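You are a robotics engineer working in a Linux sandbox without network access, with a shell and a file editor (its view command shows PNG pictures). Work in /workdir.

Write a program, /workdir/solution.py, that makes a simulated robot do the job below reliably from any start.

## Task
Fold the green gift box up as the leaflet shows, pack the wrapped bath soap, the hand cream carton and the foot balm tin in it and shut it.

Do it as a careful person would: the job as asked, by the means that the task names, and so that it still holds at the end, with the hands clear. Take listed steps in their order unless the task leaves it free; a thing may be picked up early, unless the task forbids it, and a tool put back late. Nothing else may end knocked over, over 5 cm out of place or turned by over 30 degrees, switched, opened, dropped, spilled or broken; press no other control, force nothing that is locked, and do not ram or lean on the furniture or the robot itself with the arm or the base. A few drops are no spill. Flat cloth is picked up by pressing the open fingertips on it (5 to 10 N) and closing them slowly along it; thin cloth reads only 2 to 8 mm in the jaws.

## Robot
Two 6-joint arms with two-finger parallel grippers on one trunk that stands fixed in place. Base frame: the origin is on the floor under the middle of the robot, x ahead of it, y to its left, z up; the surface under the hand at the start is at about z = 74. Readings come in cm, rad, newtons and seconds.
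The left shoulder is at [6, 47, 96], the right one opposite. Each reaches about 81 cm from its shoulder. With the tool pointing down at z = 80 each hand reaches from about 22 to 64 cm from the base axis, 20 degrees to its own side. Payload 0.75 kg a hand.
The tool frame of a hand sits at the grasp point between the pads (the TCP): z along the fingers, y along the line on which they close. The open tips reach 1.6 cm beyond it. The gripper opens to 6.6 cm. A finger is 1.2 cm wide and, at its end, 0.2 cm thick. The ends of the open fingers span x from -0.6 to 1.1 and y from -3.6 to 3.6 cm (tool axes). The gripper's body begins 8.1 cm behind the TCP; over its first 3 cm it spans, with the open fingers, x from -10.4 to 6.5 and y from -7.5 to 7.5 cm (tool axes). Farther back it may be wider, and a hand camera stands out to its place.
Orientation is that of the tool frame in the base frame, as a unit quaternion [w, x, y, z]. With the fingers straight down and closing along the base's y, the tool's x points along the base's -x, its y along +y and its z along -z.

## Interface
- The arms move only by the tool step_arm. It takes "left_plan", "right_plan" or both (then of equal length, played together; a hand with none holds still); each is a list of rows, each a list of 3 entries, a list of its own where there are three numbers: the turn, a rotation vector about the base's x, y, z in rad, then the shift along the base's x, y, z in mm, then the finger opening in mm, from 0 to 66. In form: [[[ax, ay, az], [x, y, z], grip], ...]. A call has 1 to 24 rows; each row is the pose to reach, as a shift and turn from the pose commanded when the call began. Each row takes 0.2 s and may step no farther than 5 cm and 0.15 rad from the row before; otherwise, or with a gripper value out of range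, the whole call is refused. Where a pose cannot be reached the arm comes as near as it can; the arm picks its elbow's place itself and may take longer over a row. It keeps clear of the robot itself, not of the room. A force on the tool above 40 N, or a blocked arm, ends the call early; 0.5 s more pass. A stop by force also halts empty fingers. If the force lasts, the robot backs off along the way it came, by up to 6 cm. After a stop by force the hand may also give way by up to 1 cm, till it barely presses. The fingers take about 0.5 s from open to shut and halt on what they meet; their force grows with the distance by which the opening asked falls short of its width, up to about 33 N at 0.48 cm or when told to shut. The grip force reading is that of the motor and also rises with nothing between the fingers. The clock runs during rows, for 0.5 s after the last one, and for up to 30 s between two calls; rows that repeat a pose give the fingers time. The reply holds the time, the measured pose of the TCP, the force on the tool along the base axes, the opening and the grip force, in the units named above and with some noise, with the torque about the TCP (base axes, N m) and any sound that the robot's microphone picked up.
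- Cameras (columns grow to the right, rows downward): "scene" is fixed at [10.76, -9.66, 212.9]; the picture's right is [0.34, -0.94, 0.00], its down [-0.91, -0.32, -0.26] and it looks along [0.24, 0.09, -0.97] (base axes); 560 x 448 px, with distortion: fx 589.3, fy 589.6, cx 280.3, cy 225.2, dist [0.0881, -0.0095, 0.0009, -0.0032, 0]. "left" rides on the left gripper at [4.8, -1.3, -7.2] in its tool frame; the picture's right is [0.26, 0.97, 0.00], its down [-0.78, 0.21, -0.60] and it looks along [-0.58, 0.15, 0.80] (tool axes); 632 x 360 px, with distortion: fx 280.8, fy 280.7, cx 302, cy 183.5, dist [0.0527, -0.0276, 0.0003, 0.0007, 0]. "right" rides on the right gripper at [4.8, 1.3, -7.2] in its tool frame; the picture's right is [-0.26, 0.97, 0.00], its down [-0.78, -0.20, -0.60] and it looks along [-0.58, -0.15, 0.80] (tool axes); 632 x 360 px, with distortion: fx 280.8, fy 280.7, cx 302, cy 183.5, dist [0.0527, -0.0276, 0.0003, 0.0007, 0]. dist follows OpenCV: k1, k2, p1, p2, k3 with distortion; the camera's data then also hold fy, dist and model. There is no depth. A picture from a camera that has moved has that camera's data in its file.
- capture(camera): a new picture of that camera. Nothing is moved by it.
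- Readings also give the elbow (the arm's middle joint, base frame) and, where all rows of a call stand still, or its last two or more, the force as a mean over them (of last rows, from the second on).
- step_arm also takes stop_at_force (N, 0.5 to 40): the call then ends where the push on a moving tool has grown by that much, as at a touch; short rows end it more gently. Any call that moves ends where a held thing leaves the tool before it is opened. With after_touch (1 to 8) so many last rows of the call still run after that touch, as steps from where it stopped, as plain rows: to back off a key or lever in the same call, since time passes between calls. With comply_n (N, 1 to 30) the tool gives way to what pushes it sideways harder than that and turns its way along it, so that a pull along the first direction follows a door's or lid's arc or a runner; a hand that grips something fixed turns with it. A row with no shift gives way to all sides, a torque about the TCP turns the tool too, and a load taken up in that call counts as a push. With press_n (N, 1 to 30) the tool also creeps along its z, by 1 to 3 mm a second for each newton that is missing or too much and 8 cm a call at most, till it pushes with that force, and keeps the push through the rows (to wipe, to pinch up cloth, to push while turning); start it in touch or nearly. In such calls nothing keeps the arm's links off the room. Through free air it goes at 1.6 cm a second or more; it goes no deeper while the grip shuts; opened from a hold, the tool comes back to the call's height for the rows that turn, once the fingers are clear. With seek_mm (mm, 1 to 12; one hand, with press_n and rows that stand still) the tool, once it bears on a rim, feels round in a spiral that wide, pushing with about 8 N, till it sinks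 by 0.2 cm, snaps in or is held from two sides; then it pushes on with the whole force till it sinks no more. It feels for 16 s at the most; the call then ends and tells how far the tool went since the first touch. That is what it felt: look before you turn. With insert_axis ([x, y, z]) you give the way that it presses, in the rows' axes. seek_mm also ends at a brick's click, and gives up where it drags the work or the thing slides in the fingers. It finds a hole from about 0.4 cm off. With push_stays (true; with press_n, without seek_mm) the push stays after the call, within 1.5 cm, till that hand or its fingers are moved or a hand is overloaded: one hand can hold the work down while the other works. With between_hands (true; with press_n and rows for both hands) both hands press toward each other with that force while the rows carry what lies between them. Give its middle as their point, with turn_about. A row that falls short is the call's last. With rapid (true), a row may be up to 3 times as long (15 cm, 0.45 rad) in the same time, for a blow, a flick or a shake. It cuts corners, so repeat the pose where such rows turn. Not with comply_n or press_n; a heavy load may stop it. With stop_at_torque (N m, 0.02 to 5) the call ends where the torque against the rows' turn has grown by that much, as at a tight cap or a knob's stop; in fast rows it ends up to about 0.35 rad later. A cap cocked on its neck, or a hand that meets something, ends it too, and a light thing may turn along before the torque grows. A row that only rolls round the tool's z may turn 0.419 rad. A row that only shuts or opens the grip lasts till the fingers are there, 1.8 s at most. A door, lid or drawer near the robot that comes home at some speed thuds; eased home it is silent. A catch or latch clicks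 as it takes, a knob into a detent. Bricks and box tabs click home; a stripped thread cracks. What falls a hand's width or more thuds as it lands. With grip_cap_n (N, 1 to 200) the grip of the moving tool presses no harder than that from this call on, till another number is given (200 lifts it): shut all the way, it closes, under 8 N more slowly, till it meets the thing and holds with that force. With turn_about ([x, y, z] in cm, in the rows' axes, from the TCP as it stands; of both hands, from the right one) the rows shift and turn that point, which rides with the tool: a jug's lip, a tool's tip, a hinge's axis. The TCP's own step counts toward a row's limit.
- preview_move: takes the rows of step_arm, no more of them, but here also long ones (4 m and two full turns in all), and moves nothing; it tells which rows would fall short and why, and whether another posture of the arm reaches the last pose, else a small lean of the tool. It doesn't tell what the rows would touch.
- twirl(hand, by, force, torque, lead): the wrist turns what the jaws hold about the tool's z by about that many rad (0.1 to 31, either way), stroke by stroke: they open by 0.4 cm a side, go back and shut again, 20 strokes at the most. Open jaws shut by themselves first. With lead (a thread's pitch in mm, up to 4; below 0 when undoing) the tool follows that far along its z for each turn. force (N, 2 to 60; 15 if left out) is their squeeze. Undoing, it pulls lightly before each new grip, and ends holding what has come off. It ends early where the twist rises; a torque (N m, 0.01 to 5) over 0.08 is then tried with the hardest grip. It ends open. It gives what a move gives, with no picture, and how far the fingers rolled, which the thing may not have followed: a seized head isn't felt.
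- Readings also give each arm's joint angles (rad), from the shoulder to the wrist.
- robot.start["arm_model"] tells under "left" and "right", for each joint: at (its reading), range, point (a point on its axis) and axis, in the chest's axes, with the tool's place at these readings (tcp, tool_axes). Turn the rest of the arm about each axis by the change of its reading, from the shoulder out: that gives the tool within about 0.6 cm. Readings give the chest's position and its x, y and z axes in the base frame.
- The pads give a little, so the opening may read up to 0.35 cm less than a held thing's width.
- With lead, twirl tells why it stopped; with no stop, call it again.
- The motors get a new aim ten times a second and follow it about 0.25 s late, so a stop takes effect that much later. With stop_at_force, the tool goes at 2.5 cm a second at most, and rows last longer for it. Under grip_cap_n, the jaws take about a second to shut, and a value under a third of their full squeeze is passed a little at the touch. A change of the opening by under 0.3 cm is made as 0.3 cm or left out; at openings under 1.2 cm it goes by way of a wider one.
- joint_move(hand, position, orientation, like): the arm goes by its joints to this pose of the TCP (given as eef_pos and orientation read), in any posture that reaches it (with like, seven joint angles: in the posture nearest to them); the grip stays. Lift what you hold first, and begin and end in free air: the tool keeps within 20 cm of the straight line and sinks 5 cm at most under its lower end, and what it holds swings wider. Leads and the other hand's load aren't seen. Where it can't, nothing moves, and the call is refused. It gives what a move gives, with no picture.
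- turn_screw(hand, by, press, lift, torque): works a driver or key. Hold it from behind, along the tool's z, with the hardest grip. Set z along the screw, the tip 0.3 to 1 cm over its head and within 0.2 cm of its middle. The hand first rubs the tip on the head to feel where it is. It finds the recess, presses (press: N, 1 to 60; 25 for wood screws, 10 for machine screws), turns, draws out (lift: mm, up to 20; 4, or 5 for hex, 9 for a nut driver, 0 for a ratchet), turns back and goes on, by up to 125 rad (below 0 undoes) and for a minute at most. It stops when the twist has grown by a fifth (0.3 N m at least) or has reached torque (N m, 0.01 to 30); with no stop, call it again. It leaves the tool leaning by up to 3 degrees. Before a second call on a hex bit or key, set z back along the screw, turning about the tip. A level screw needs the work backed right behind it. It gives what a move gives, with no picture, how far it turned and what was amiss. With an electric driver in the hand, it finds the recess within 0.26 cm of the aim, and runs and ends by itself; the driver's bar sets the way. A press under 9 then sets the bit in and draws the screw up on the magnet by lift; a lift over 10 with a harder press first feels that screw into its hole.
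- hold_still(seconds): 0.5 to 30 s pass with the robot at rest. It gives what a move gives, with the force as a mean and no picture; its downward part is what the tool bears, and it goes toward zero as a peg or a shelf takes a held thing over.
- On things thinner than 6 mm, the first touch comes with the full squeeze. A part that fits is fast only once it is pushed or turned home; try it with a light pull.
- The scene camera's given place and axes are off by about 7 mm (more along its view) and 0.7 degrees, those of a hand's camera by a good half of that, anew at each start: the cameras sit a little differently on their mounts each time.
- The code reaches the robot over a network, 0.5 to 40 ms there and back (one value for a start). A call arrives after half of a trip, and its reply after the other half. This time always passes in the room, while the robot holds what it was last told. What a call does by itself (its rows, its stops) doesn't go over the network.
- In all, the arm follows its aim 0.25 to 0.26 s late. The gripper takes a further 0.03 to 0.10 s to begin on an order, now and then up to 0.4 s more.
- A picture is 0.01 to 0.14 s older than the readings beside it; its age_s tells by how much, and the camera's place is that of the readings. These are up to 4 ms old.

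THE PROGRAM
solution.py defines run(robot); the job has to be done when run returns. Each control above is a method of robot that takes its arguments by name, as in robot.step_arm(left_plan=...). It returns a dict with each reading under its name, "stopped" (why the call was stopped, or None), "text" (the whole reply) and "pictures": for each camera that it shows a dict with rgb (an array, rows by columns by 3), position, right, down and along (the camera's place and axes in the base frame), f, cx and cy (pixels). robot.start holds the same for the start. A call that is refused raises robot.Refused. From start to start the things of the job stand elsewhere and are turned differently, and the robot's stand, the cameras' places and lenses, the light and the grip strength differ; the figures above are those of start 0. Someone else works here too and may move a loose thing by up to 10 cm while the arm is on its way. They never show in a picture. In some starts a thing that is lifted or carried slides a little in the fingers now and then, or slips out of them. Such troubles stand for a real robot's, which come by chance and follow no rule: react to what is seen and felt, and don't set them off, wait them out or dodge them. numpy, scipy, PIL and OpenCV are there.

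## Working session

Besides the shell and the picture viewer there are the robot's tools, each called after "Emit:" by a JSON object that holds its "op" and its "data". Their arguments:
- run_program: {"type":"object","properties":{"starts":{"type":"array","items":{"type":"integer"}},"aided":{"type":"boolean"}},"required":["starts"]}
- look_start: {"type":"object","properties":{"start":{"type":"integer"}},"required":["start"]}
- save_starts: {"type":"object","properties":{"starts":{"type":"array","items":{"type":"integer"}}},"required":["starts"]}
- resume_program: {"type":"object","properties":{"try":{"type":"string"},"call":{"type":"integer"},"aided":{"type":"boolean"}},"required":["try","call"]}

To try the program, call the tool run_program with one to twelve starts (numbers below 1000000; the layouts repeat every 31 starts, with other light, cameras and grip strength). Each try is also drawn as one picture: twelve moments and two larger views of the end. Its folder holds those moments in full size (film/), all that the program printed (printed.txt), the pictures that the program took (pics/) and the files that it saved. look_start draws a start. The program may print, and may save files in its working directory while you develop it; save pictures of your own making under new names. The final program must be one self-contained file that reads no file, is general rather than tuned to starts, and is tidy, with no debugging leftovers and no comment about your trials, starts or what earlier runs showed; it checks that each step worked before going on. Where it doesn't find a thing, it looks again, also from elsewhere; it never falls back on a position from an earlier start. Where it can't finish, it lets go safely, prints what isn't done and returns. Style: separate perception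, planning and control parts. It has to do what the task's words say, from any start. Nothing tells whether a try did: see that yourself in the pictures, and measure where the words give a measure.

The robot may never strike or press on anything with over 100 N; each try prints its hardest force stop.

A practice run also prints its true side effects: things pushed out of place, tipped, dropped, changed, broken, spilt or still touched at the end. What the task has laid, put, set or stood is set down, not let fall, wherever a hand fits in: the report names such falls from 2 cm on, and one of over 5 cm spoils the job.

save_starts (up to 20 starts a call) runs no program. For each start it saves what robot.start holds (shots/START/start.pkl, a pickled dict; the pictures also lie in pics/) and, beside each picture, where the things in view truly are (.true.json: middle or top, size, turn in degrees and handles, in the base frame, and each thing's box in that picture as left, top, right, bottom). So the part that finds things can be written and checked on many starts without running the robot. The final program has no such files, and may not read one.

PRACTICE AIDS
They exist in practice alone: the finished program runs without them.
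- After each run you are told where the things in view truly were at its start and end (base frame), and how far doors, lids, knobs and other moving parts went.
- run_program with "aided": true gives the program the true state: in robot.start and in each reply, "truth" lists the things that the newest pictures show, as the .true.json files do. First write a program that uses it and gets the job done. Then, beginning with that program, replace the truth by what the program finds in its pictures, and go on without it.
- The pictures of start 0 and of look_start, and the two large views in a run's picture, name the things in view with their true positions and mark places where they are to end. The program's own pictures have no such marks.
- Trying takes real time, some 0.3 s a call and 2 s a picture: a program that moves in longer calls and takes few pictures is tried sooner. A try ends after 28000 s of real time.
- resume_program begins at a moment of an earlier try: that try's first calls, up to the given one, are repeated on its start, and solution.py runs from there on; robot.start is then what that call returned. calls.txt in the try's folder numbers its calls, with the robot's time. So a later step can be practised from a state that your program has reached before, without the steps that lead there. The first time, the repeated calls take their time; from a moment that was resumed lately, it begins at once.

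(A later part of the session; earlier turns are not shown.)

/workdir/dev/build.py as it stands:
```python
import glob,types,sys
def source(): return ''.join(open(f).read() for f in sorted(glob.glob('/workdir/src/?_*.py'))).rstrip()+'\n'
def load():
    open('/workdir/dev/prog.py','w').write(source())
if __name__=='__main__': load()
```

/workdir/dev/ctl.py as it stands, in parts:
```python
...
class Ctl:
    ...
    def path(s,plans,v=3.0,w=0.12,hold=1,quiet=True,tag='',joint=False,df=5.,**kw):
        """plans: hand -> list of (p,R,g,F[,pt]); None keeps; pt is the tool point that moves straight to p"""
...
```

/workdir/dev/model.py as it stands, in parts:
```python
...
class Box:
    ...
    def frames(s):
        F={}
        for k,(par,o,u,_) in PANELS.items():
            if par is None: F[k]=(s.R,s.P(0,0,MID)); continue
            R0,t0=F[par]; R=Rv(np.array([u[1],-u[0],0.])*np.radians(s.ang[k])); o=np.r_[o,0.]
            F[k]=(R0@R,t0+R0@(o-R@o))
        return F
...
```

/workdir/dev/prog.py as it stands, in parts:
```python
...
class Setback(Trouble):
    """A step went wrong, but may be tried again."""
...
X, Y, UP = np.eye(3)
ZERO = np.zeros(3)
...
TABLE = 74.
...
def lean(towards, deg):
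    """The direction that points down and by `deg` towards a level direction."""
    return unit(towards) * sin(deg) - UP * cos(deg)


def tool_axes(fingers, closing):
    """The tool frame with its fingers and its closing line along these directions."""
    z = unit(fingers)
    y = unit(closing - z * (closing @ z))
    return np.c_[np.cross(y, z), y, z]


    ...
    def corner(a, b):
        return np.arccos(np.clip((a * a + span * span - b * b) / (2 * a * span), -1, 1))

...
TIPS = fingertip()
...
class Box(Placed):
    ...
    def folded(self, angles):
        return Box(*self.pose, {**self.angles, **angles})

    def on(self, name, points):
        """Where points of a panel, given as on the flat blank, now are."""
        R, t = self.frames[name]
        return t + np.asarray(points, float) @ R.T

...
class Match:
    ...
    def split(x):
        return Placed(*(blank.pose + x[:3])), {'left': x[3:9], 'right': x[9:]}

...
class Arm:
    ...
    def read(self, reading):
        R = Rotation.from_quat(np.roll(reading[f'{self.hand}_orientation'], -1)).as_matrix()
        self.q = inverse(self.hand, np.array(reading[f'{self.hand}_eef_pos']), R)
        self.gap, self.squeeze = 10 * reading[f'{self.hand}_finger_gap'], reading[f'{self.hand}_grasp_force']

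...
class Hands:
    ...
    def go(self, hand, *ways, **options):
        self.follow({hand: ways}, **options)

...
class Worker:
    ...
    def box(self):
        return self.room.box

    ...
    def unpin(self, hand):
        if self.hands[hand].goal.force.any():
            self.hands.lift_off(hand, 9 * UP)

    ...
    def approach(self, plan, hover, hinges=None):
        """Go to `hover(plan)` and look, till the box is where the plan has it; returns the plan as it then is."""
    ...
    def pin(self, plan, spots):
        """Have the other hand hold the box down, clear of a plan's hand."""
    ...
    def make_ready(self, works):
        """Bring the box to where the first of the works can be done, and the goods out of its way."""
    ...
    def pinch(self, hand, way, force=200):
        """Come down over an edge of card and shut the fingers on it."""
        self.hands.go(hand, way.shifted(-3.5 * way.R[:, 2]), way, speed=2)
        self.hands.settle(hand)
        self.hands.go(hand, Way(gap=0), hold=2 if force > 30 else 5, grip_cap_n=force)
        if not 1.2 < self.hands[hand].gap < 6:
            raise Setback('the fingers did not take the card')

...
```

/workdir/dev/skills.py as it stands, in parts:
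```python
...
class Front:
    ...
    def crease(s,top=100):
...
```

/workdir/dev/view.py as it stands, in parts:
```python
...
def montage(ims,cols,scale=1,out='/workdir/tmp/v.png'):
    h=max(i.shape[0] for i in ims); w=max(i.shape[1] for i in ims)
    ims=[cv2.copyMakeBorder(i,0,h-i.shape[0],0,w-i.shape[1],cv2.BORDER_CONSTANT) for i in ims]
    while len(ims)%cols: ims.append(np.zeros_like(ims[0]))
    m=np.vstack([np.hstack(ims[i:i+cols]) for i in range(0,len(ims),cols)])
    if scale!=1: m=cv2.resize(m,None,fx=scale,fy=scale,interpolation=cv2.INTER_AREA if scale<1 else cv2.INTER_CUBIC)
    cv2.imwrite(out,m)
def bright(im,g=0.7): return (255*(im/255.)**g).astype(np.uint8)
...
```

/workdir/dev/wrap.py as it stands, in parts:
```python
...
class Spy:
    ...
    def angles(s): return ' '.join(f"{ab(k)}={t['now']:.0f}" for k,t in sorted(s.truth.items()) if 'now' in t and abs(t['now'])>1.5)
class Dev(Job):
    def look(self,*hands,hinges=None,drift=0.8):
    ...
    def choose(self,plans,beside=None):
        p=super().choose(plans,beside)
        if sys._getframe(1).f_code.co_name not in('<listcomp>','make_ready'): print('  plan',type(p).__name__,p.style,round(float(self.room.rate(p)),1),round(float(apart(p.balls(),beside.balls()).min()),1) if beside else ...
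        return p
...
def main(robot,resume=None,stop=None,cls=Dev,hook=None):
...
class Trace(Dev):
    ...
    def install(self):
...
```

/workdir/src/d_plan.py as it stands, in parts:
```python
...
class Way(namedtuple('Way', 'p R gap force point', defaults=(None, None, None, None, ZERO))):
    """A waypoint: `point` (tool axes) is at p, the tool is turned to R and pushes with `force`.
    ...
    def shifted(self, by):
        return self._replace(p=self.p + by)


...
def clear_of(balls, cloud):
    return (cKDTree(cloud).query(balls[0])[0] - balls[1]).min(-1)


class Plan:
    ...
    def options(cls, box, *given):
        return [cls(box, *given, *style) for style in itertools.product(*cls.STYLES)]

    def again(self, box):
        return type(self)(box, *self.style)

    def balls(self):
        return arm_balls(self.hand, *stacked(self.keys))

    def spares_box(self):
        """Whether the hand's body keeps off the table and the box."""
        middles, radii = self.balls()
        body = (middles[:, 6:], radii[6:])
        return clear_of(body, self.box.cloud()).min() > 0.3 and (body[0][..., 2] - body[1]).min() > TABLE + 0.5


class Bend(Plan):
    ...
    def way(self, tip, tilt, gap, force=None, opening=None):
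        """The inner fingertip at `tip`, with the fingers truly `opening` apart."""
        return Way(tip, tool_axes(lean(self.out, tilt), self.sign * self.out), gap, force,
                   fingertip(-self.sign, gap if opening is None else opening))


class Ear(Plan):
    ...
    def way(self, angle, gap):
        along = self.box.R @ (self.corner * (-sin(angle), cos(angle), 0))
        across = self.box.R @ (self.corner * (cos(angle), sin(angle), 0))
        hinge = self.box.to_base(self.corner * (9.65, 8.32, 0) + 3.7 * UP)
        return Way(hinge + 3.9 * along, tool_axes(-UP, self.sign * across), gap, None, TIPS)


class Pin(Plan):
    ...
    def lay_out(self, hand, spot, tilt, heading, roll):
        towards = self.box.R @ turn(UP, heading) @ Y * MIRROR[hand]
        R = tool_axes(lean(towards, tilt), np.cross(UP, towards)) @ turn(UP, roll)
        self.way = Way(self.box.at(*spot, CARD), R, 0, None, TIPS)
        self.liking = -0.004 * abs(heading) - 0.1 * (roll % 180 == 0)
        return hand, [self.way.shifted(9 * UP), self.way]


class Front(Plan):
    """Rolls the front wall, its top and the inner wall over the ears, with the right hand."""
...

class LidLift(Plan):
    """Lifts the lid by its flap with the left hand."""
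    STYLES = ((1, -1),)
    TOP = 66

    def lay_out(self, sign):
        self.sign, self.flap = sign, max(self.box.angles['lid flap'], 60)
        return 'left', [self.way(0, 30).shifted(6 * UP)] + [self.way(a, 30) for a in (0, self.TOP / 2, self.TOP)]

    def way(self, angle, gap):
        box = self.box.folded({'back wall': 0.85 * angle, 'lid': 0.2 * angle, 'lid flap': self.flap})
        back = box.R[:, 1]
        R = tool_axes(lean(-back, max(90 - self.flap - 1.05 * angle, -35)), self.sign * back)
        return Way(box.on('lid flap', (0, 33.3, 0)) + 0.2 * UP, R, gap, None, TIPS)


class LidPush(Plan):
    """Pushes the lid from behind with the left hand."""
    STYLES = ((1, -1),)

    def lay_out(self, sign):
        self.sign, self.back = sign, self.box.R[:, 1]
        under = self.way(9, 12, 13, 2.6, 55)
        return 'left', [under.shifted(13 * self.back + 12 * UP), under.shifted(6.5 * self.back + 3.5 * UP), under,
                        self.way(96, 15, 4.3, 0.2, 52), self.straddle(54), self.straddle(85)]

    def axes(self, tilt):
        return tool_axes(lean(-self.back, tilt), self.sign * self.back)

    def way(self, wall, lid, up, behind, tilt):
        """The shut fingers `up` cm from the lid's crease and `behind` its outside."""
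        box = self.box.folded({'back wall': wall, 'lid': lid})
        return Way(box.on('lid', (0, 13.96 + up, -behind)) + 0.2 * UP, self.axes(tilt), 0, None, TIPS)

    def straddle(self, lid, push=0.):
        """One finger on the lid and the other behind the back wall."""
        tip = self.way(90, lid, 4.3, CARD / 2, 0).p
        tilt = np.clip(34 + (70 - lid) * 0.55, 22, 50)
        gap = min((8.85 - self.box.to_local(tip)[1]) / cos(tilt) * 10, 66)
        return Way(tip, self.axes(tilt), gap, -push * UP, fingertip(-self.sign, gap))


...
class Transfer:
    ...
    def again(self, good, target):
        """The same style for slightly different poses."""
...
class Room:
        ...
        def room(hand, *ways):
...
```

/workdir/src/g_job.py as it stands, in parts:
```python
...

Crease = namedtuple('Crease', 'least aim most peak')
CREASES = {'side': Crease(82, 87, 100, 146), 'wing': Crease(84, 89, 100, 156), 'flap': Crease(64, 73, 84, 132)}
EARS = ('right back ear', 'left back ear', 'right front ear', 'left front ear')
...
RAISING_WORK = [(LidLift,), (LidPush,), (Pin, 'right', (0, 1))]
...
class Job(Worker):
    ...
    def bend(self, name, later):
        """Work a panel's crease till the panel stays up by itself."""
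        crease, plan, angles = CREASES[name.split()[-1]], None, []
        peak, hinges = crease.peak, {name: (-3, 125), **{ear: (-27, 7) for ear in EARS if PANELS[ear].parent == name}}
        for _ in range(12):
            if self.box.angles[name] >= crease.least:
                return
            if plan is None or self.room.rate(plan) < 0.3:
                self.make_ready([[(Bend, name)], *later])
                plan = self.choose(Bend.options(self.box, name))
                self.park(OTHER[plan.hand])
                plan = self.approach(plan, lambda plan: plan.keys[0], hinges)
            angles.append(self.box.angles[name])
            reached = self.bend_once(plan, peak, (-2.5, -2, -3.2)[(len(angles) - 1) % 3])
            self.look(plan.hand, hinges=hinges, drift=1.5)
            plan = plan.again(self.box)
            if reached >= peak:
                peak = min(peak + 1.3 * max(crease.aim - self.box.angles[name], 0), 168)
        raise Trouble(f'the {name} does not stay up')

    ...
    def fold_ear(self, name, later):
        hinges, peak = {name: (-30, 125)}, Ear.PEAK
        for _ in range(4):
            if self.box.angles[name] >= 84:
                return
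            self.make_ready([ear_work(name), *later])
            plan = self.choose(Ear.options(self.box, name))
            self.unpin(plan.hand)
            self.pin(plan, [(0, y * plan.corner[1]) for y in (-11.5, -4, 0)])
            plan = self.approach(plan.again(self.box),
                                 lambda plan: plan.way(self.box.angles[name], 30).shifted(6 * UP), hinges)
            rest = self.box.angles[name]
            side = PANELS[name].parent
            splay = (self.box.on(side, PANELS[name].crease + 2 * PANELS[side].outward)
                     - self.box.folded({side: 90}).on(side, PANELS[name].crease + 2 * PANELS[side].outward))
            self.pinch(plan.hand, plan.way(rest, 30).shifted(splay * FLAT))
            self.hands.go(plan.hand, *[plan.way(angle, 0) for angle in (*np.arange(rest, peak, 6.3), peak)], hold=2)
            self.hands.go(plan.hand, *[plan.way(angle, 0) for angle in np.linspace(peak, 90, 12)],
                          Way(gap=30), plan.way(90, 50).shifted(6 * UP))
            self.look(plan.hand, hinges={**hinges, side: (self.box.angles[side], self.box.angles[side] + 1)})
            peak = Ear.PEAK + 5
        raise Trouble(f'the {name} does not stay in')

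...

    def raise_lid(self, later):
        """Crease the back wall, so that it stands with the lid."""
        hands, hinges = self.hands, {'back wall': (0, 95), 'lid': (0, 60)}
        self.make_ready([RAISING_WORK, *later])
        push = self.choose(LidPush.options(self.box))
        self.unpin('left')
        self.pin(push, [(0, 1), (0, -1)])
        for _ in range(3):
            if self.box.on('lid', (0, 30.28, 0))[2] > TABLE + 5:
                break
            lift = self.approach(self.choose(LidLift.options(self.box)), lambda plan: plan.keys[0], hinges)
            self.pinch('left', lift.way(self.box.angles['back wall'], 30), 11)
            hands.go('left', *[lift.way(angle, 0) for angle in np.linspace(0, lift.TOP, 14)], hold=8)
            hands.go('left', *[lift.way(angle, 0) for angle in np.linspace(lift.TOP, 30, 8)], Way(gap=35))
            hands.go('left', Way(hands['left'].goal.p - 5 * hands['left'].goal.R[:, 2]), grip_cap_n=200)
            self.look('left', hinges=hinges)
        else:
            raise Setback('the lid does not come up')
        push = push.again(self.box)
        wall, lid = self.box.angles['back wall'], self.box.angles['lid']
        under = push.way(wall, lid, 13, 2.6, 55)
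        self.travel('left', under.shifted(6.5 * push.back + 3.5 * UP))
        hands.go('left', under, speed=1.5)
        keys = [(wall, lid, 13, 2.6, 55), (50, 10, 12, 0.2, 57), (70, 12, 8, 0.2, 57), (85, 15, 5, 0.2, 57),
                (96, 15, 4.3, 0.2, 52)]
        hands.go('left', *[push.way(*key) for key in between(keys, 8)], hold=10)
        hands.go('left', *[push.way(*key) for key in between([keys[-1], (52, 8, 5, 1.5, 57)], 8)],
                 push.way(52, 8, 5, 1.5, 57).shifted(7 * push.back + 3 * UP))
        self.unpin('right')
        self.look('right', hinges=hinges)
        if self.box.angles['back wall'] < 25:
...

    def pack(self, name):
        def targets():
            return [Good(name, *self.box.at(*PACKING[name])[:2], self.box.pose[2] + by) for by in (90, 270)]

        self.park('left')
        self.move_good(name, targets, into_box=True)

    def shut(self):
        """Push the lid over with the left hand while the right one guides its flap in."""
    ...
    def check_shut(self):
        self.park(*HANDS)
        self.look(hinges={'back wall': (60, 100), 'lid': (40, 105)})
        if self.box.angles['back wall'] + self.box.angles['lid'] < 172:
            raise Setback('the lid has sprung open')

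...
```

```bash
cd /workdir && head -64 runs/071_start26/printed.txt | cut -c1-170; cat > dev/v2.py <<'E'
import sys,pickle,glob,cv2,numpy as np; sys.path.insert(0,'/workdir/dev')
from view import montage,bright
def load(run):
    r=str(run).split('_'); d=[x for x in sorted(glob.glob(f'/workdir/runs/{int(r[0]):03d}_*')) if len(r)<2 or x.endswith('start'+r[1])][0]
    L=pickle.load(open(d+'/log2.pkl','rb'))
    for e in L: e['pic']['rgb']=cv2.imdecode(e['pic']['rgb'],1)
    return L
if __name__=='__main__':
    L=load(sys.argv[1]); sel=eval(sys.argv[2]); cols=int(sys.argv[3]) if len(sys.argv)>3 else 3; sc=float(sys.argv[4]) if len(sys.argv)>4 else 0.7
    ims=[]
    for e in L:
        if e['n'] not in sel: continue
        im=e['pic']['rgb'][:,:,::-1]
        if e['cam']!='scene': im=im[::-1,::-1]
        else: im=im[60:420]
        im=bright(im.copy()); cv2.putText(im,f"#{e['n']} {e['cam']} {e['tag']}",(4,18),0,0.6,(0,255,255),2); ims.append(im)
    montage(ims,cols,sc)
E
```

```text
== 9 #344 fold the right lid wing [0s] fw=90 iw=91 lbe=75 lfe=90 ls=89 rbe=84 rfe=90 rs=89 wt=88
  plan Bend ('right lid wing', 'left', 1, 0) 6.7 
  #348 approach l [ 39.    1.2 -10.1] e[ 0.7 -0.5 -0.7] rlw=3/0 trim[0.  0.1 0.3]0.7 w0.001
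  #358 bend l [ 38.1   1.6 -10.4] e[ 0.7 -0.5 -0.7] rlw=12/12 trim[-0.1 -0.1  0.1]0.6 w0.001
  #367 bend l [37.3  1.6 -8.7] e[ 0.8 -0.6 -0.7] rlw=22/27 trim[ 0.1 -0.  -0.1]0.7 w0.000
  #379 bend l [36.9  1.8 -8. ] e[ 0.7 -0.5 -0.8] rlw=48/51 trim[0.1 0.1 0.2]0.6 w0.001
  #389 bend l [36.4  2.1 -8.4] e[ 0.7 -0.5 -0.7] rlw=83/85 trim[0.1 0.  0.2]0.7 w0.001
  #398 bend l [35.9  2.3 -9.1] e[ 0.7 -0.5 -0.8] rlw=90/92 trim[ 0.1 -0.1  0.1]0.4 w0.001
== 10 #398 fold the left lid wing [58s] fw=90 iw=91 lbe=75 lfe=90 ls=89 rbe=84 rfe=90 rlw=92 rs=89 wt=88
  plan Bend ('left lid wing', 'left', 1, 0) 2.4 
  #402 approach l [35.9  2.4 -9.2] e[ 0.7 -0.4 -0.9] llw=-6/0 trim[0.1 0.1 0.1]0.2 w0.001
  #413 bend l [35.8  2.3 -9.6] e[ 0.6 -0.5 -1. ] llw=19/23 trim[0.  0.1 0.2]0.4 w0.001
  #424 bend l [36.1  2.1 -9.8] e[ 0.7 -0.5 -0.9] llw=48/49 trim[0.1 0.1 0.2]0.4 w0.001
  #436 bend l [36.1  2.1 -9.9] e[ 0.7 -0.5 -0.9] llw=91/91 trim[0.  0.1 0.2]0.6 w0.001
== 11 #436 fold the lid flap [86s] fw=90 iw=91 lbe=75 lfe=90 llw=91 ls=89 rbe=84 rfe=90 rlw=92 rs=89 wt=88
  plan Bend ('lid flap', 'left', 1, 0) 10.2 
  #439 approach l [36.1  2.1 -9.7] e[ 0.7 -0.5 -0.8] lf=-1/0 trim[-0.   0.2 -0.1]0.2 w0.000
  #449 bend l [36.   1.9 -9.5] e[ 0.7 -0.5 -0.8] lf=22/20 trim[-0.   0.1 -0. ]0.2 w0.001
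  #458 bend l [36.   1.7 -9.2] e[ 0.7 -0.5 -0.8] lf=37/37 trim[ 0.   0.1 -0. ]0.1 w0.001
  #470 bend l [36.   1.8 -9.2] e[ 0.8 -0.5 -0.8] lf=77/77 trim[ 0.1  0.1 -0. ]0.3 w0.001
== 12 #470 raise the back wall and the lid [118s] fw=90 iw=91 lbe=75 lfe=90 llw=91 ls=89 lf=77 rbe=84 rfe=90 rlw=92 rs=89 wt=88
  plan LidPush (1,) 13.2 
  plan Pin ('right', (0, -1), 30, 0, 180) 6.8 3.5
  #473 approach r [36.   1.8 -9.2] e[ 0.8 -0.5 -0.8]  trim[0. 0. 0.]0.0 w0.006
  plan LidLift (1,) 5.8 
  #482 approach l [35.9  1.9 -9.4] e[ 0.6 -0.5 -1.1] bw=0/0 l=-1/-0 trim[0.1 0.1 0. ]0.3 w0.001
  #492 raise_lid l [35.7  1.9 -9.2] e[ 0.6 -0.5 -1.5] bw=9/0 l=7/24 trim[ 0.   0.1 -0.1]0.3 w0.001
  #500 raise_lid r [35.6  1.5 -7.7] e[ 0.5 -0.9 -0.1] bw=30/12 l=27/49 trim[-0.1  0.  -0. ]0.1 w0.006
== 13 #500 pack the carton [144s] bw=12 fw=90 iw=92 lbe=88 lfe=90 llw=91 ls=89 l=49 lf=65 rbe=87 rfe=90 rlw=92 rs=89 wt=88
  #503 goods carton[ 32.  -42.  179.2]e[ 0.9 -0.2  0.2] z75.1 t0
  #513 put r [35.5  1.5 -7.3] e[ 0.5 -0.9 -0. ]  trim[ 0.  -0.   0.1]0.1 w0.008
  #523 goods carton[31.4  2.2 84. ]e[ 0.8  0.  -0. ] z75.4 t0
== 14 #523 pack the tin [155s] bw=12 fw=90 iw=92 lbe=88 lfe=90 llw=91 ls=89 l=49 lf=65 rbe=87 rfe=90 rlw=92 rs=89 wt=88
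  #525 goods tin[ 59.9 -37.7 134. ]e[ 0.8 -0.2  0. ] z75.1 t0
  #535 put r [35.6  1.6 -7.3] e[ 0.6 -0.8 -0. ]  trim[-0.2 -0.2  0.5]1.7 w0.011
  #545 goods tin[39.1  5.9 66.7]e[ 1.2 -0.8 -0. ] z75.4 t0
== 15 #545 pack the soap [166s] bw=12 fw=90 iw=92 lbe=88 lfe=90 llw=91 ls=89 l=49 lf=65 rbe=87 rfe=90 rlw=92 rs=89 wt=88
  #547 goods soap[ 46.  -38.    0.3]e[ 1.1 -0.3 -0.7] z75.1 t0
  #556 put r [35.6  1.6 -7.2] e[ 0.6 -0.8  0. ]  trim[ 0.  -0.1  0.2]0.3 w0.017
  #566 goods soap[37.2 -0.9 83.5]e[0.8 0.1 0.5] z75.4 t0
== 16 #566 shut the lid [175s] bw=12 fw=90 iw=92 lbe=88 lfe=90 llw=91 ls=89 l=49 lf=65 rbe=87 rfe=90 rlw=92 rs=89 wt=88
  plan Tuck (1,) 7.9 
  #569 approach r [35.6  1.9 -7.3] e[ 0.6 -0.5 -0.1] bw=28/12 l=33/49 trim[-0.3 -0.4  0.1]0.5 w0.001
  plan LidPush (1,) 13.2 
  #580 shut r [ 35.7   4.2 -13. ] e[ 0.6  1.8 -5.7] l=66/126 lf=36/67 trim[ 0.1  0.9 -0.3]0.2 w0.064
  #589 shut r [ 35.7   4.4 -10.8] e[ 0.7  2.  -3.4] l=69/126 lf=35/67 trim[ 0.1  1.3 -0.2]0.5 w0.053
Trying again: the flap did not go in.
  plan Tuck (1,) 5.7 
  #598 approach r [35.5  1.6 -7.5] e[ 0.5 -0.4 -0.5] bw=38/20 l=59/78 trim[ 0.  -0.2 -0.1]0.2 w0.007
  #601 approach r [35.5  1.5 -7.4] e[ 0.5 -0.5 -0.3] bw=34/20 l=63/78 trim[-0.  -0.3 -0.1]0.3 w0.007
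  plan LidPush (1,) 13.2 
  #607 shut r [35.5  1.5 -7.4] e[ 1.4  7.2 -1. ] l=55/78 lf=35/67 trim[0. 0. 0.]0.0 w0.279
Trying again: the box does not look as it should.
  plan Tuck (1,) 7.8 
  #616 approach r [34.7 -5.2 -1.9] e[0.6 0.5 4.5] bw=53/20 l=45/78 trim[ 0.1  0.5 -0.1]0.4 w0.029
  #619 approach r [34.6 -6.  -6.4] e[ 0.5 -0.3 -0.1] bw=44/20 l=51/78 trim[ 0.  -0.2 -0.1]0.3 w0.013
  plan LidPush (1,) 12.0 
  #625 shut r [34.6 -6.  -6.4] e[ 1.2  6.6 -1.1] l=55/78 lf=35/67 trim[0. 0. 0.]0.0 w0.269
Trying again: the box does not look as it should.
  plan Tuck (1,) 8.9 
  #634 approach r [ 34.  -12.4  -3.2] e[0.6 0.2 2. ] bw=43/20 l=56/78 trim[ 0.2  0.4 -0. ]0.5 w0.015
  #637 approach r [ 34.1 -13.   -5.2] e[ 0.7 -0.4 -0. ] bw=27/20 l=74/78 trim[-0.  -0.2 -0.1]0.2 w0.007
  plan LidPush (1,) 10.7 
  #643 shut r [ 34.1 -13.   -5.2] e[ 1.4  7.7 -0.7] l=55/78 lf=35/68 trim[0. 0. 0.]0.0 w0.278
```

```bash
cd /workdir && grep -n "^def \|^    def " dev/skills.py | head -60; grep -n "def ear" -A22 dev/skills.py | cut -c1-220 | head -50
```

```text
4:def look(a,tag='',cam='scene'):
6:def gap(a,h): return a.last[h+'_finger_gap']*10
7:def rise(a,h,z=86,g=None):
10:def park(a,h):
13:def touch(a,h,p,pt,F,R=None,g=None,**kw):
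16:def drag(a,h,B,B2,at=(0,0),press=8):
24:    def __init__(s,a,h,B,name,along,r,dbg=True):
27:    def set(s,B):
29:    def R(s,l): return frame(lean(s.u,l),s.sg*s.u)
30:    def P(s,g): return tip(-s.sg,g)
31:    def st(s,tag):
35:    def look(s): s.set(look(s.a,s.name,s.h))
36:    def come(s): s.a.go(s.h,s.O-0.7*s.u+9*UP,s.R(0),66,pt=s.P(66),joint=True)
37:    def lift(s,tilt=42,dmax=2.6,press=16,cap=10):
50:    def cycle(s,end,tilt=48,press=18,cap=15,hold=1.5):
70:    def grip(s,tilt=43,press=10,wait=2):
80:    def over(s,end=160,wait=2,depth=1.3):
101:def zb(a,h): return a.mem['zb'].get(h,0.)
102:def carry(a,h,B,c,yaw=0,name='left side',along=4):
108:def pin(a,h,B,x,y,N=22,L=35,z=0.3):
112:def unpin(a,h):
114:def ear(a,h,B,name,end=162,k=3.9,depth=1.7,wait=0):
127:    def st(tag): a.cap(h,tag); b=true_box(a.truth); print('   ',a.n,tag,a.angles(),b.L(a.at(h,C)),gap(a,h),a.force(h).round(),b.c[:2],round(np.degrees(b.a),1))
135:def balls(h,p,R,g):
141:def apart(A,B): return (np.linalg.norm(A[:,None,:3]-B[None,:,:3],axis=2)-A[:,None,3]-B[None,:,3]).min()
142:def reach(a,h,p,R,pt=np.zeros(3)):
146:def pin(a,h,B,spots,avoid,N=22):
163:def wait(a,t): a.last=a.r.hold_still(seconds=t); a.note(a.last)
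164:def shift(a,h,name,c,yaw,z=0):
181:    def __init__(s,a,B,X=0):
183:    def R(s,l): return frame(lean(s.u,l),s.sg*s.u)
184:    def Q(s,g): return tip(-s.sg,g)
185:    def P(s,g): return tip(s.sg,g)
186:    def W(s,y,k): return s.B.P(s.X,y,k+s.z)
187:    def st(s,tag):
190:    def lift(s):
199:    def take(s):
203:    def crease(s,top=100):
215:    def roll(s):
223:    def pinch(s):
227:    def seat(s):
246:    def __init__(s,a,B): s.a,s.B,s.h=a,B,'left'; s.u=B.D(0,1)
247:    def st(s,tag,cam='scene'):
250:    def pt(s,bw,lid,k,n=0,x=0):
252:    def R(s,l,sg): return frame(lean(-s.u,l),sg*s.u)
253:    def lift(s,top=66):
261:    def behind(s,b,k=13):
265:    def swing(s,K,tag,k=13,n=8):
270:def _corner(s,lid,F=0,k=4.3,bw=90):
275:def _flap(s,lid,fl,r=3.0,n=0,F=0,bw=89):
114:def ear(a,h,B,name,end=162,k=3.9,depth=1.7,wait=0):
115-    sx=1 if 'right' in name else -1; sy=1 if 'back' in name else -1; C=tip(0,0)
116-    z=5.1+0.14-depth+zb(a,h); O=B.P(sx*9.65,sy*8.32,z); th=np.radians(B.ang[name])
117-    D=lambda t:B.D(-sx*np.sin(t),sy*np.cos(t)); Nn=lambda t:B.D(sx*np.cos(t),sy*np.sin(t)); e=np.radians(end); best=None
118-    for L in (0,5,10,15):
119-      for sg in (1,-1):
120-        R=lambda t,sg=sg,L=L:frame(lean((O-SH[h])*[1,1,0],L),sg*Nn(t))
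121-        ts=np.linspace(th,e,12); m=min(margin(h,O+k*D(t)-R(t)@C,R(t)) for t in ts)
122-        if m>0.03 and np.abs(np.diff([ik(h,O+k*D(t)-R(t)@C,R(t))[5] for t in ts])).max()<1:
123-            sc=min(m,0.3)+0.1*min(-R(t)[0,0] for t in ts)
124-            if best is None or sc>best[0]: best=(sc,R,L)
125-      if best: break
126-    R=best[1]; p=B.on(name,sx*(9.65+5.1-depth/2),sy*(8.32+k)); p[2]=O[2]
127-    def st(tag): a.cap(h,tag); b=true_box(a.truth); print('   ',a.n,tag,a.angles(),b.L(a.at(h,C)),gap(a,h),a.force(h).round(),b.c[:2],round(np.degrees(b.a),1))
128-    a.go(h,p+4*UP,R(th),30,pt=C,joint=True); a.go(h,p,pt=C,v=1.5); a.settle(h)
129-    a.go(h,O+k*D(th),None,0,pt=C,hold=2,grip_cap_n=200)
130-    a.path({h:[(O+k*D(t),R(t),0,None,C) for t in np.arange(th,e,0.11)]+[(O+k*D(e),R(e),0,None,C)]},hold=2)
131-    if wait: a.last=a.r.hold_still(seconds=wait); a.note(a.last)
132-    st('end')
133-    a.path({h:[(O+k*D(t),R(t),0,None,C) for t in np.linspace(e,1.57,12)]+[(None,None,25),(O+k*D(1.57)+4*UP,None,25,None,C)]})
134-    return look(a,name,h)
135-def balls(h,p,R,g):
136-    y=g/20; m=-1 if h=='left' else 1
```

```bash
cd /workdir && sed -n 244,285p dev/skills.py | cut -c1-240; grep -l "swing\|behind" runs/0[56]*/printed.txt | tail -5; grep -h "lift\|swing\|behind" runs/05[5-9]*/printed.txt | cut -c1-200 | head -24
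```

```text
            a.go(o,p,pt=C,F=-N*UP,v=0.6,hold=2,tag='top'); print(B.L(a.at(o,C))); s.st('top')
class Lid:
    def __init__(s,a,B): s.a,s.B,s.h=a,B,'left'; s.u=B.D(0,1)
    def st(s,tag,cam='scene'):
        a=s.a; a.cap(cam,tag); b=true_box(a.truth); T=a.truth; C=tip(0,0)
        print('   ',a.n,tag,[round(T[k]['now'],1) for k in('back wall','lid','lid flap','left lid wing','right lid wing')],(b.L(b.on('lid flap',0,34.87)))[1:].round(1),*[(b.L(a.at(h,C))[1:].round(1).tolist(),a.force(h).round().tolist()) for
    def pt(s,bw,lid,k,n=0,x=0):
        b=Box(s.B.c,s.B.a,{'back wall':bw,'lid':lid}); return b.on('lid',x,13.96+k,-n)+zb(s.a,s.h)*UP
    def R(s,l,sg): return frame(lean(-s.u,l),sg*s.u)
    def lift(s,top=66):
        a,h,B,C=s.a,s.h,s.B,tip(0,0); fl=B.ang['lid flap']
        def pose(t):
            b=Box(B.c,B.a,{'back wall':t*0.85,'lid':t*0.2,'lid flap':fl}); return b.on('lid flap',0,30.28+3.0)+zb(a,h)*UP,s.R(max(90-fl-t*1.05,-35),sg)
        _,sg=aim(h,B.P(0,30,3),-UP,s.u); p,R=pose(0)
        a.go(h,p+5*UP,R,30,pt=C,joint=True); a.go(h,p,pt=C,v=1.5); a.settle(h); a.go(h,g=0,hold=5,grip_cap_n=11)
        a.path({h:[(*pose(t),0,None,C) for t in np.linspace(0,top,14)]},hold=1); wait(a,1.5); s.st('lifted')
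        a.path({h:[(*pose(t),0,None,C) for t in np.linspace(top,top*0.45,8)]+[(None,None,35)]},hold=1); a.go(h,a.goal[h][0]-4*a.goal[h][1][:,2],grip_cap_n=200); return s.st('rest')
    def behind(s,b,k=13):
        a,h,C=s.a,s.h,tip(0,0); s.B=b; bw,li=b.ang['back wall'],b.ang['lid']; p=s.pt(bw,li,k,2.6 if bw<40 else 1.5)
        R,s.sg=aim(h,p,lean(-s.u,55),s.u); q=p-R[:,2]*6+s.u*1.5
        a.go(h,s.pt(bw,li,16.3)+9*UP+7*s.u,R,0,pt=C,joint=True); a.go(h,q,pt=C); a.go(h,p,pt=C,v=1.5); s.st('behind')
    def swing(s,K,tag,k=13,n=8):
        a,h,C=s.a,s.h,tip(0,0); K=np.array(K,float)
        for k0,k1 in zip(K,K[1:]):
            a.path({h:[(s.pt(bw,li,kk,nn),s.R(l,s.sg),0,None,C) for bw,li,kk,nn,l in np.linspace(k0,k1,n+1)[1:]]},hold=1); b=s.st(tag)
        return b
def _corner(s,lid,F=0,k=4.3,bw=90):
    """front finger on the lid, rear finger behind the back wall"""
    b=Box(s.B.c,s.B.a,{'back wall':bw,'lid':lid}); p=b.on('lid',0,13.96+k,-0.14)+zb(s.a,s.h)*UP; l=np.clip(34+(70-lid)*0.55,22,50)
    g=min((8.85-s.B.L(p)[1])/np.cos(np.radians(l))*10,66); return (p,s.R(l,s.sg),g,-F*UP,tip(-s.sg,g))
Lid.corner=_corner
def _flap(s,lid,fl,r=3.0,n=0,F=0,bw=89):
    b=Box(s.B.c,s.B.a,{'back wall':bw,'lid':lid,'lid flap':fl}); return (b.on('lid flap',0,30.28+r,-0.14-n)+0.1*UP,None,0,F*s.u,tip(0,0))
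Lid.flap=_flap
runs/057_start26/printed.txt
runs/062_start26/printed.txt
runs/063_start26/printed.txt
    595 lifted [19.1, 40.6, 66.9, 91.6, 87.4] [19.2 19.7] ([20.1, 18.4], [-3.0, 7.0, 1.0]) ([0.7, 0.6], [-0.0, -0.0, 31.0]) [36.9  1.7] 3.0 0
    602 behind [2.1, 13.7, 93.2, 91.6, 87.4] [28.2  9.1] ([27.5, 1.5], [-2.0, 0.0, 3.0]) ([0.7, 0.6], [-1.0, -2.0, 31.0]) [36.9  1.7] 3.0 0
```

```bash
cd /workdir && python3 - <<'E'
p='src/g_job.py'; s=open(p).read()
s=s.replace("CREASES = {'side': Crease(82, 87, 100, 146), 'wing': Crease(84, 89, 100, 156), 'flap': Crease(64, 73, 84, 132)}",
"""CREASES = {'side': Crease(79, 85, 139, 143), 'wing': Crease(84, 89, 156, 168), 'flap': Crease(64, 73, 130, 150)}""")
s=s.replace("namedtuple('Crease', 'least aim most peak')","namedtuple('Crease', 'least aim peak limit')")
s=s.replace("0), 168)\n","0), crease.limit)\n")
s=s.replace("""            if self.box.angles[name] >= 84:
                return
            self.make_ready([ear_work""","""            if self.box.angles[name] >= (84 if 'front' in name else 89):
                return
            self.make_ready([ear_work""")
s=s.replace("peak, 6.3), peak)], hold=2)","peak, 6.3), peak)], hold=10)")
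open(p,'w').write(s)
p='src/d_plan.py'; s=open(p).read()
s=s.replace("""    def spares_box(self):
        \"\"\"Whether the hand's body keeps off the table and the box.\"\"\"
        middles, radii = self.balls()
        body = (middles[:, 6:], radii[6:])
        return clear_of(body, self.box.cloud()).min() > 0.3 and (body[0][..., 2] - body[1]).min() > TABLE + 0.5
""","""    def spares_box(self):
        \"\"\"Whether the hand's body keeps off the table and the box.\"\"\"
        middles, radii = self.balls()
        body = (middles[:, 6:], radii[6:])
        return clear_of(body, self.box.cloud()).min() > 0.3 and (body[0][..., 2] - body[1]).min() > TABLE + 0.5
""")
s=s.replace("""        return hand, [self.way.shifted(9 * UP), self.way]


class Front""","""        return hand, [self.way.shifted(9 * UP), self.way.shifted(4 * UP), self.way]

    def spares_box(self):
        cloud = self.box.cloud()
        standing = np.vstack([cloud[cloud[:, 2] > TABLE + 1.5], ZERO])
        return super().spares_box() and clear_of(self.balls(), standing).min() > 0.4


class Front""")
open(p,'w').write(s)
E
python3 dev/build.py
cat > solution.py <<'E'
import sys; sys.path.insert(0,'/workdir/dev')
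from wrap import *
class T(Trace): who=('raise_lid',); cam='scene'; show=['back wall','lid','left back ear','right back ear','left side']
def hook(J):
    J.look('left',hinges={'left back ear':(60,110),'right back ear':(60,110)})
    for e in EARS[:2]: J.fold_ear(e,[])
    J.install(); J.raise_lid([])
def run(robot): main(robot,resume=(71,12),cls=T,hook=hook)
E
```

```text
(no output)
```

Emit:
{"op": "resume_program", "data": {"try": "071_start26", "call": 470, "aided": true}}

```text
start 26: the program ran to its end; ended at 942 s after 85 calls; force stops 0; side effects: gb box lid is still touched; picture: runs/072_start26/film.png
truly, at the start (base frame, cm): green gift box middle [43.5, 16.5, 74.1], turned 0.0 degrees; wrapped bath soap middle [48.9, -17.0, 75.1], turned -152.0 degrees; green gift box inside top [43.5, 16.7, 74.3], turned 0.0 degrees; hand cream carton middle [35.0, -32.4, 75.1], turned 73.0 degrees; foot balm tin middle [38.2, -21.6, 75.1], turned 2.0 degrees; green gift box left front ear middle [31.2, 5.3, 74.1], turned to -0.0 degrees (shut 90.0, open 0.0); green gift box left side middle [31.2, 16.6, 74.1], turned to 0.0 degrees (shut 90.0, open 0.0); green gift box front wall middle [43.5, 5.2, 74.1], turned to -0.0 degrees (shut 90.0, open 0.0); green gift box wall top middle [43.4, 2.2, 74.1], turned to -0.0 degrees (shut 90.0, open 0.0); green gift box inner wall middle [43.4, -0.8, 74.1], turned to -0.0 degrees (shut 90.0, open 0.0); green gift box left back ear middle [31.3, 27.9, 74.1], turned to 0.0 degrees (shut 90.0, open 0.0); green gift box back wall middle [43.6, 27.8, 74.1], turned to -0.0 degrees (shut 90.0, open 0.0); green gift box right front ear middle [55.8, 5.1, 74.1], turned to -0.0 degrees (shut 90.0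, open 0.0); green gift box right side middle [55.9, 16.4, 74.1], turned to 0.0 degrees (shut 90.0, open 0.0); green gift box right back ear middle [55.9, 27.7, 74.1], turned to 0.0 degrees (shut 90.0, open 0.0); green gift box left lid wing middle [32.5, 39.1, 74.1], turned to 0.0 degrees (shut 90.0, open 0.0)
truly, at the end (base frame, cm): green gift box middle [35.4, -1.8, 74.1], turned 0.0 degrees; wrapped bath soap middle [44.9, -37.7, 75.1], turned -179.0 degrees; green gift box inside top [35.4, -1.6, 74.3], turned 0.0 degrees; hand cream carton middle [31.1, -41.8, 75.1], turned -1.0 degrees; foot balm tin middle [59.1, -37.5, 75.1], turned -99.0 degrees; green gift box lid flap middle [35.2, 22.7, 89.8], turned to 76.1 degrees (shut 90.0, open 0.0); green gift box wall top middle [35.5, -10.1, 79.5], turned to 86.7 degrees (shut 90.0, open 0.0); green gift box lid middle [35.3, 17.4, 82.6], turned to 2.6 degrees (shut 90.0, open 0.0); green gift box front wall middle [35.5, -10.4, 76.8], turned to 89.5 degrees (shut 90.0, open 0.0); green gift box inner wall middle [35.5, -9.7, 76.9], turned to 92.5 degrees (shut 90.0, open 0.0); green gift box right lid wing middle [44.4, 16.4, 84.4], turned to 92.2 degrees (shut 90.0, open 0.0); green gift box left lid wing middle [26.1, 16.3, 84.4], turned to 90.6 degrees (shut 90.0, open 0.0); green gift box right side middle [45.1, -1.7, 76.8], turned to 90.0 degrees (shut 90.0, open 0.0); green gift box left side middle [25.8, -1.8, 76.8], turned to 90.4 degrees (shut 90.0, open 0.0); green gift box back wall middle [35.3, 9.0, 75.8], turned to 37.2 degrees (shut 90.0, open 0.0); green gift box right back ear middle [42.1, 6.6, 76.8], turned to 90.7 degrees (shut 90.0, open 0.0)
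truly, parts that move: green gift box left front ear turns from 90 (shut) to 0 (open) degrees: -0 at the start, -0 to -0 on the way, -0 at the end; green gift box left side turns from 90 (shut) to 0 (open) degrees: 0 at the start, 0 to 90.5 on the way, 90.4 at the end; green gift box front wall turns from 90 (shut) to 0 (open) degrees: -0 at the start, -0 to 90.5 on the way, 89.5 at the end; green gift box wall top turns from 90 (shut) to 0 (open) degrees: -0 at the start, -0 to 88.2 on the way, 86.7 at the end; green gift box inner wall turns from 90 (shut) to 0 (open) degrees: -0 at the start, -0 to 92.5 on the way, 92.5 at the end; green gift box left back ear turns from 90 (shut) to 0 (open) degrees: 0 at the start, 0 to 157.1 on the way, 90.3 at the end; green gift box back wall turns from 90 (shut) to 0 (open) degrees: -0 at the start, -0.2 to 81.3 on the way, 37.2 at the end; green gift box right front ear turns from 90 (shut) to 0 (open) degrees: -0 at the start, -0 to 89.6 on the way, 89.6 at the end
5 approach r [35.9  1.8 -9.3] e[ 0.7 -0.5 -0.9]  trim[-0.2 -0.3  0.1]0.3 w0.001
  #483 approach l [35.9  1.8 -9.4] e[ 0.7 -0.5 -1. ] rbe=83/84 trim[0.3 0.  0.2]0.3 w0.001
  #492 fold_ear l [37. -0.  1.] e[ 1.  -0.5 -0.2] rbe=86/86 rs=90/89 trim[0.3 0.1 0.1]0.4 w0.000
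  plan Ear ('right back ear', 1) 4.0 
  #495 approach l [37.1 -0.   1.1] e[ 1.1 -0.5 -0.1] rbe=86/86 trim[0.4 0.1 0.2]0.5 w0.000
  #504 fold_ear l [37.5 -0.3  2.9] e[ 1.1 -0.5  0.1] rbe=91/91 rs=91/90 trim[0.3 0.1 0.1]0.6 w0.001
  plan Ear ('left back ear', 1) 1.6 
  plan Pin ('right', (0, np.float64(-11.5)), 30, 0, 90) 10.5 4.4
  #508 approach r [37.5  0.1  2.8] e[ 1.1 -0.4  0.1]  trim[-0.  -0.2 -0.1]0.4 w0.000
  #517 approach l [37.5  0.   2.7] e[ 1.1 -0.5  0.1] lbe=76/75 trim[0.4 0.1 0. ]0.4 w0.000
  #527 fold_ear l [37.  -1.1 -2.1] e[ 1.  -0.5 -0.2] lbe=90/90 ls=90/90 trim[0.4 0.1 0.1]0.3 w0.000
  plan LidPush (1,) 12.3 
  plan LidLift (1,) 1.7 
  #530 approach l [37.  -1.1 -2.1] e[ 1.  -0.5 -0.1] bw=-1/-0 l=1/0 trim[0.1 0.2 0. ]0.3 w0.000
      #532 L1950 l +[-0.08 32.82  2.6 ] -[-0.1  29.91  3.29] g30/30/0 F[0 0 2] T[36.   -0.6  -1.94] bw=-0 l=0 lbe=90 rbe=91 ls=90
      #535 L1950 l +[ 0.03 30.99  3.  ] -[ 0.03 30.78  3.05] g2/0/11 F[-1  1  1] T[36.   -0.6  -1.89] bw=-0 l=-0 lbe=90 rbe=91 ls=90
      #537 L1951 l +[-0.19 15.35 21.81] -[-0.19 15.12 21.65] g3/0/12 F[-5  9  2] T[36.2  -1.9  -1.52] bw=-0 l=15 lbe=90 rbe=91 ls=90
      #539 L1952 l +[-0.14 28.   14.78] -[-0.12 24.65 13.68] g35/35/0 F[ 3 -3  0] T[35.8  -1.1  -2.11] bw=-0 l=1 lbe=90 rbe=91 ls=90
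      #541 L1953 l +[-0.41 26.56 19.38] -[-0.41 23.2  18.28] g35/35/0 F[ 0  0 -3] T[35.8  -1.1  -2.11] bw=-0 l=1 lbe=90 rbe=91 ls=90
  #543 raise_lid l [36.8 -1.6 -2.4] e[ 1.  -0.5 -0.3] bw=10/-0 l=6/1 trim[0.  0.1 0.1]0.1 w0.000
      #546 L1961 l +[-0.06 27.34  2.27] -[-0.06 27.34  2.27] g0/0/18 F[-2  0  2] T[35.8  -1.1  -2.11] bw=15 l=1 lbe=90 rbe=91 ls=90
      #549 L1964 l +[0.26 7.54 9.4 ] -[0.26 7.54 9.4 ] g0/0/18 F[-3  4  1] T[35.1 -1.7  2.5] bw=81 l=3 lbe=90 rbe=91 ls=90
      #551 L1965 l +[ 0.03 23.24 11.29] -[ 0.03 23.24 11.29] g0/0/17 F[ 3 -1 -3] T[35.4  -1.9   0.15] bw=37 l=3 lbe=90 rbe=91 ls=90
      #553 L1967 r +[ 1.33 -9.68  9.15] -[ 1.33 -9.68  9.15] g0/0/19 F[-1  0 -3] T[35.4  -1.8   0.46] bw=37 l=3 lbe=90 rbe=91 ls=90
  #555 raise_lid r [36.4 -2.3 -0.3] e[ 1.  -0.5 -0.7] bw=27/37 l=15/3 trim[ 0.1 -0.3  0. ]0.5 w0.000
#555 [61s] bw=37 fw=90 iw=92 lbe=90 lfe=90 llw=91 ls=90 l=3 lf=76 rbe=91 rfe=90 rlw=92 rs=90 wt=87
```

```bash
cd /workdir && python3 - <<'E'
p='src/d_plan.py'; s=open(p).read()
a=s.index("class LidLift"); b=s.index("class LidPush")
s=s[:a]+'''class LidLift(Plan):
    """Lifts the lid by its flap with the left hand, pulling it straight so that the back wall's crease bends."""
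    STYLES = ((1, -1), (-45, -30))
    TOP = 62

    def lay_out(self, sign, steepest):
        self.sign, self.steepest, self.flap = sign, steepest, max(self.box.angles['lid flap'], 60)
        self.liking = -0.05 * (steepest + 45)
        return 'left', [self.way(0, 30).shifted(6 * UP)] + [self.way(a, 30) for a in (0, self.TOP / 2, self.TOP)]

    def way(self, angle, gap, pull=0.):
        box = self.box.folded({'back wall': angle, 'lid': min(0.3 * angle, 8), 'lid flap': self.flap})
        back = box.R[:, 1]
        R = tool_axes(lean(-back, max(90 - self.flap - angle, self.steepest)), self.sign * back)
        return Way(box.on('lid flap', (0, 32.3, 0)), R, gap, box.frames['lid'][0] @ (0, pull, 0.3 * pull), TIPS)


'''+s[b:]
open(p,'w').write(s)
p='src/g_job.py'; s=open(p).read()
a=s.index("    def raise_lid"); b=s.index("    def pack(")
s=s[:a]+'''    def raise_lid(self, later):
        """Crease the back wall, so that it stands up with the lid."""
        hands, hinges = self.hands, {'back wall': (0, 95), 'lid': (0, 60)}
        for ear in EARS[:2]:
            self.fold_ear(ear, later)
        for _ in range(3):
            self.make_ready([RAISING_WORK, *later])
            lift = self.choose(LidLift.options(self.box))
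            self.unpin('left')
            self.pin(lift, [(0, 1), (0, -1), (0, -3)])
            lift = self.approach(lift.again(self.box), lambda plan: plan.way(plan.rest, 30).shifted(7 * UP), hinges)
            self.pinch('left', lift.way(lift.rest, 30), 11)
            hands.go('left', *[lift.way(angle, 0, 7) for angle in np.linspace(lift.rest, lift.TOP, 14)], hold=10)
            hands.go('left', *[lift.way(angle, 0, pull) for angle, pull in np.linspace((lift.TOP, 7), (30, 0), 8)],
                     Way(gap=35))
            hands.go('left', Way(hands['left'].goal.p - 6 * hands['left'].goal.R[:, 2]), grip_cap_n=200)
            self.room.box = self.box.folded({'back wall': 30, 'lid': 3})
            self.approach(self.choose(LidPush.options(self.box)), lambda plan: plan.keys[0], hinges)
            if self.box.on('lid', (0, 30.28, 0))[2] > TABLE + 7:
                return self.unpin('right')
        raise Setback('the lid does not stay up')

'''+s[b:]
s=s.replace("self.pin(plan, [(0, y * plan.corner[1]) for y in (-11.5, -4, 0)])","""flat = self.box.angles['front wall' if 'back' in name else 'back wall'] < 5
            self.pin(plan, [(0, y * plan.corner[1]) for y in (-11.5, -4, -1)[not flat:]])""")
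open(p,'w').write(s)
p='src/d_plan.py'; s=open(p).read()
s=s.replace("        self.liking = -0.05 * (steepest + 45)\n","        self.rest = max(self.box.angles['back wall'] + 0.75 * self.box.angles['lid'], 0)\n        self.liking = -0.05 * (steepest + 45)\n")
open(p,'w').write(s)
E
python3 dev/build.py
cat > solution.py <<'E'
import sys; sys.path.insert(0,'/workdir/dev')
from wrap import *
class T(Trace): who=('raise_lid','shut'); cam='scene'; show=['back wall','lid','lid flap']
def hook(J):
    J.look('left',hinges={'left back ear':(60,110),'right back ear':(60,110)})
    J.install(); J.raise_lid([]); J.shut(); J.check_shut()
def run(robot): main(robot,resume=(71,12),cls=T,hook=hook)
E
```

```text
(no output)
```

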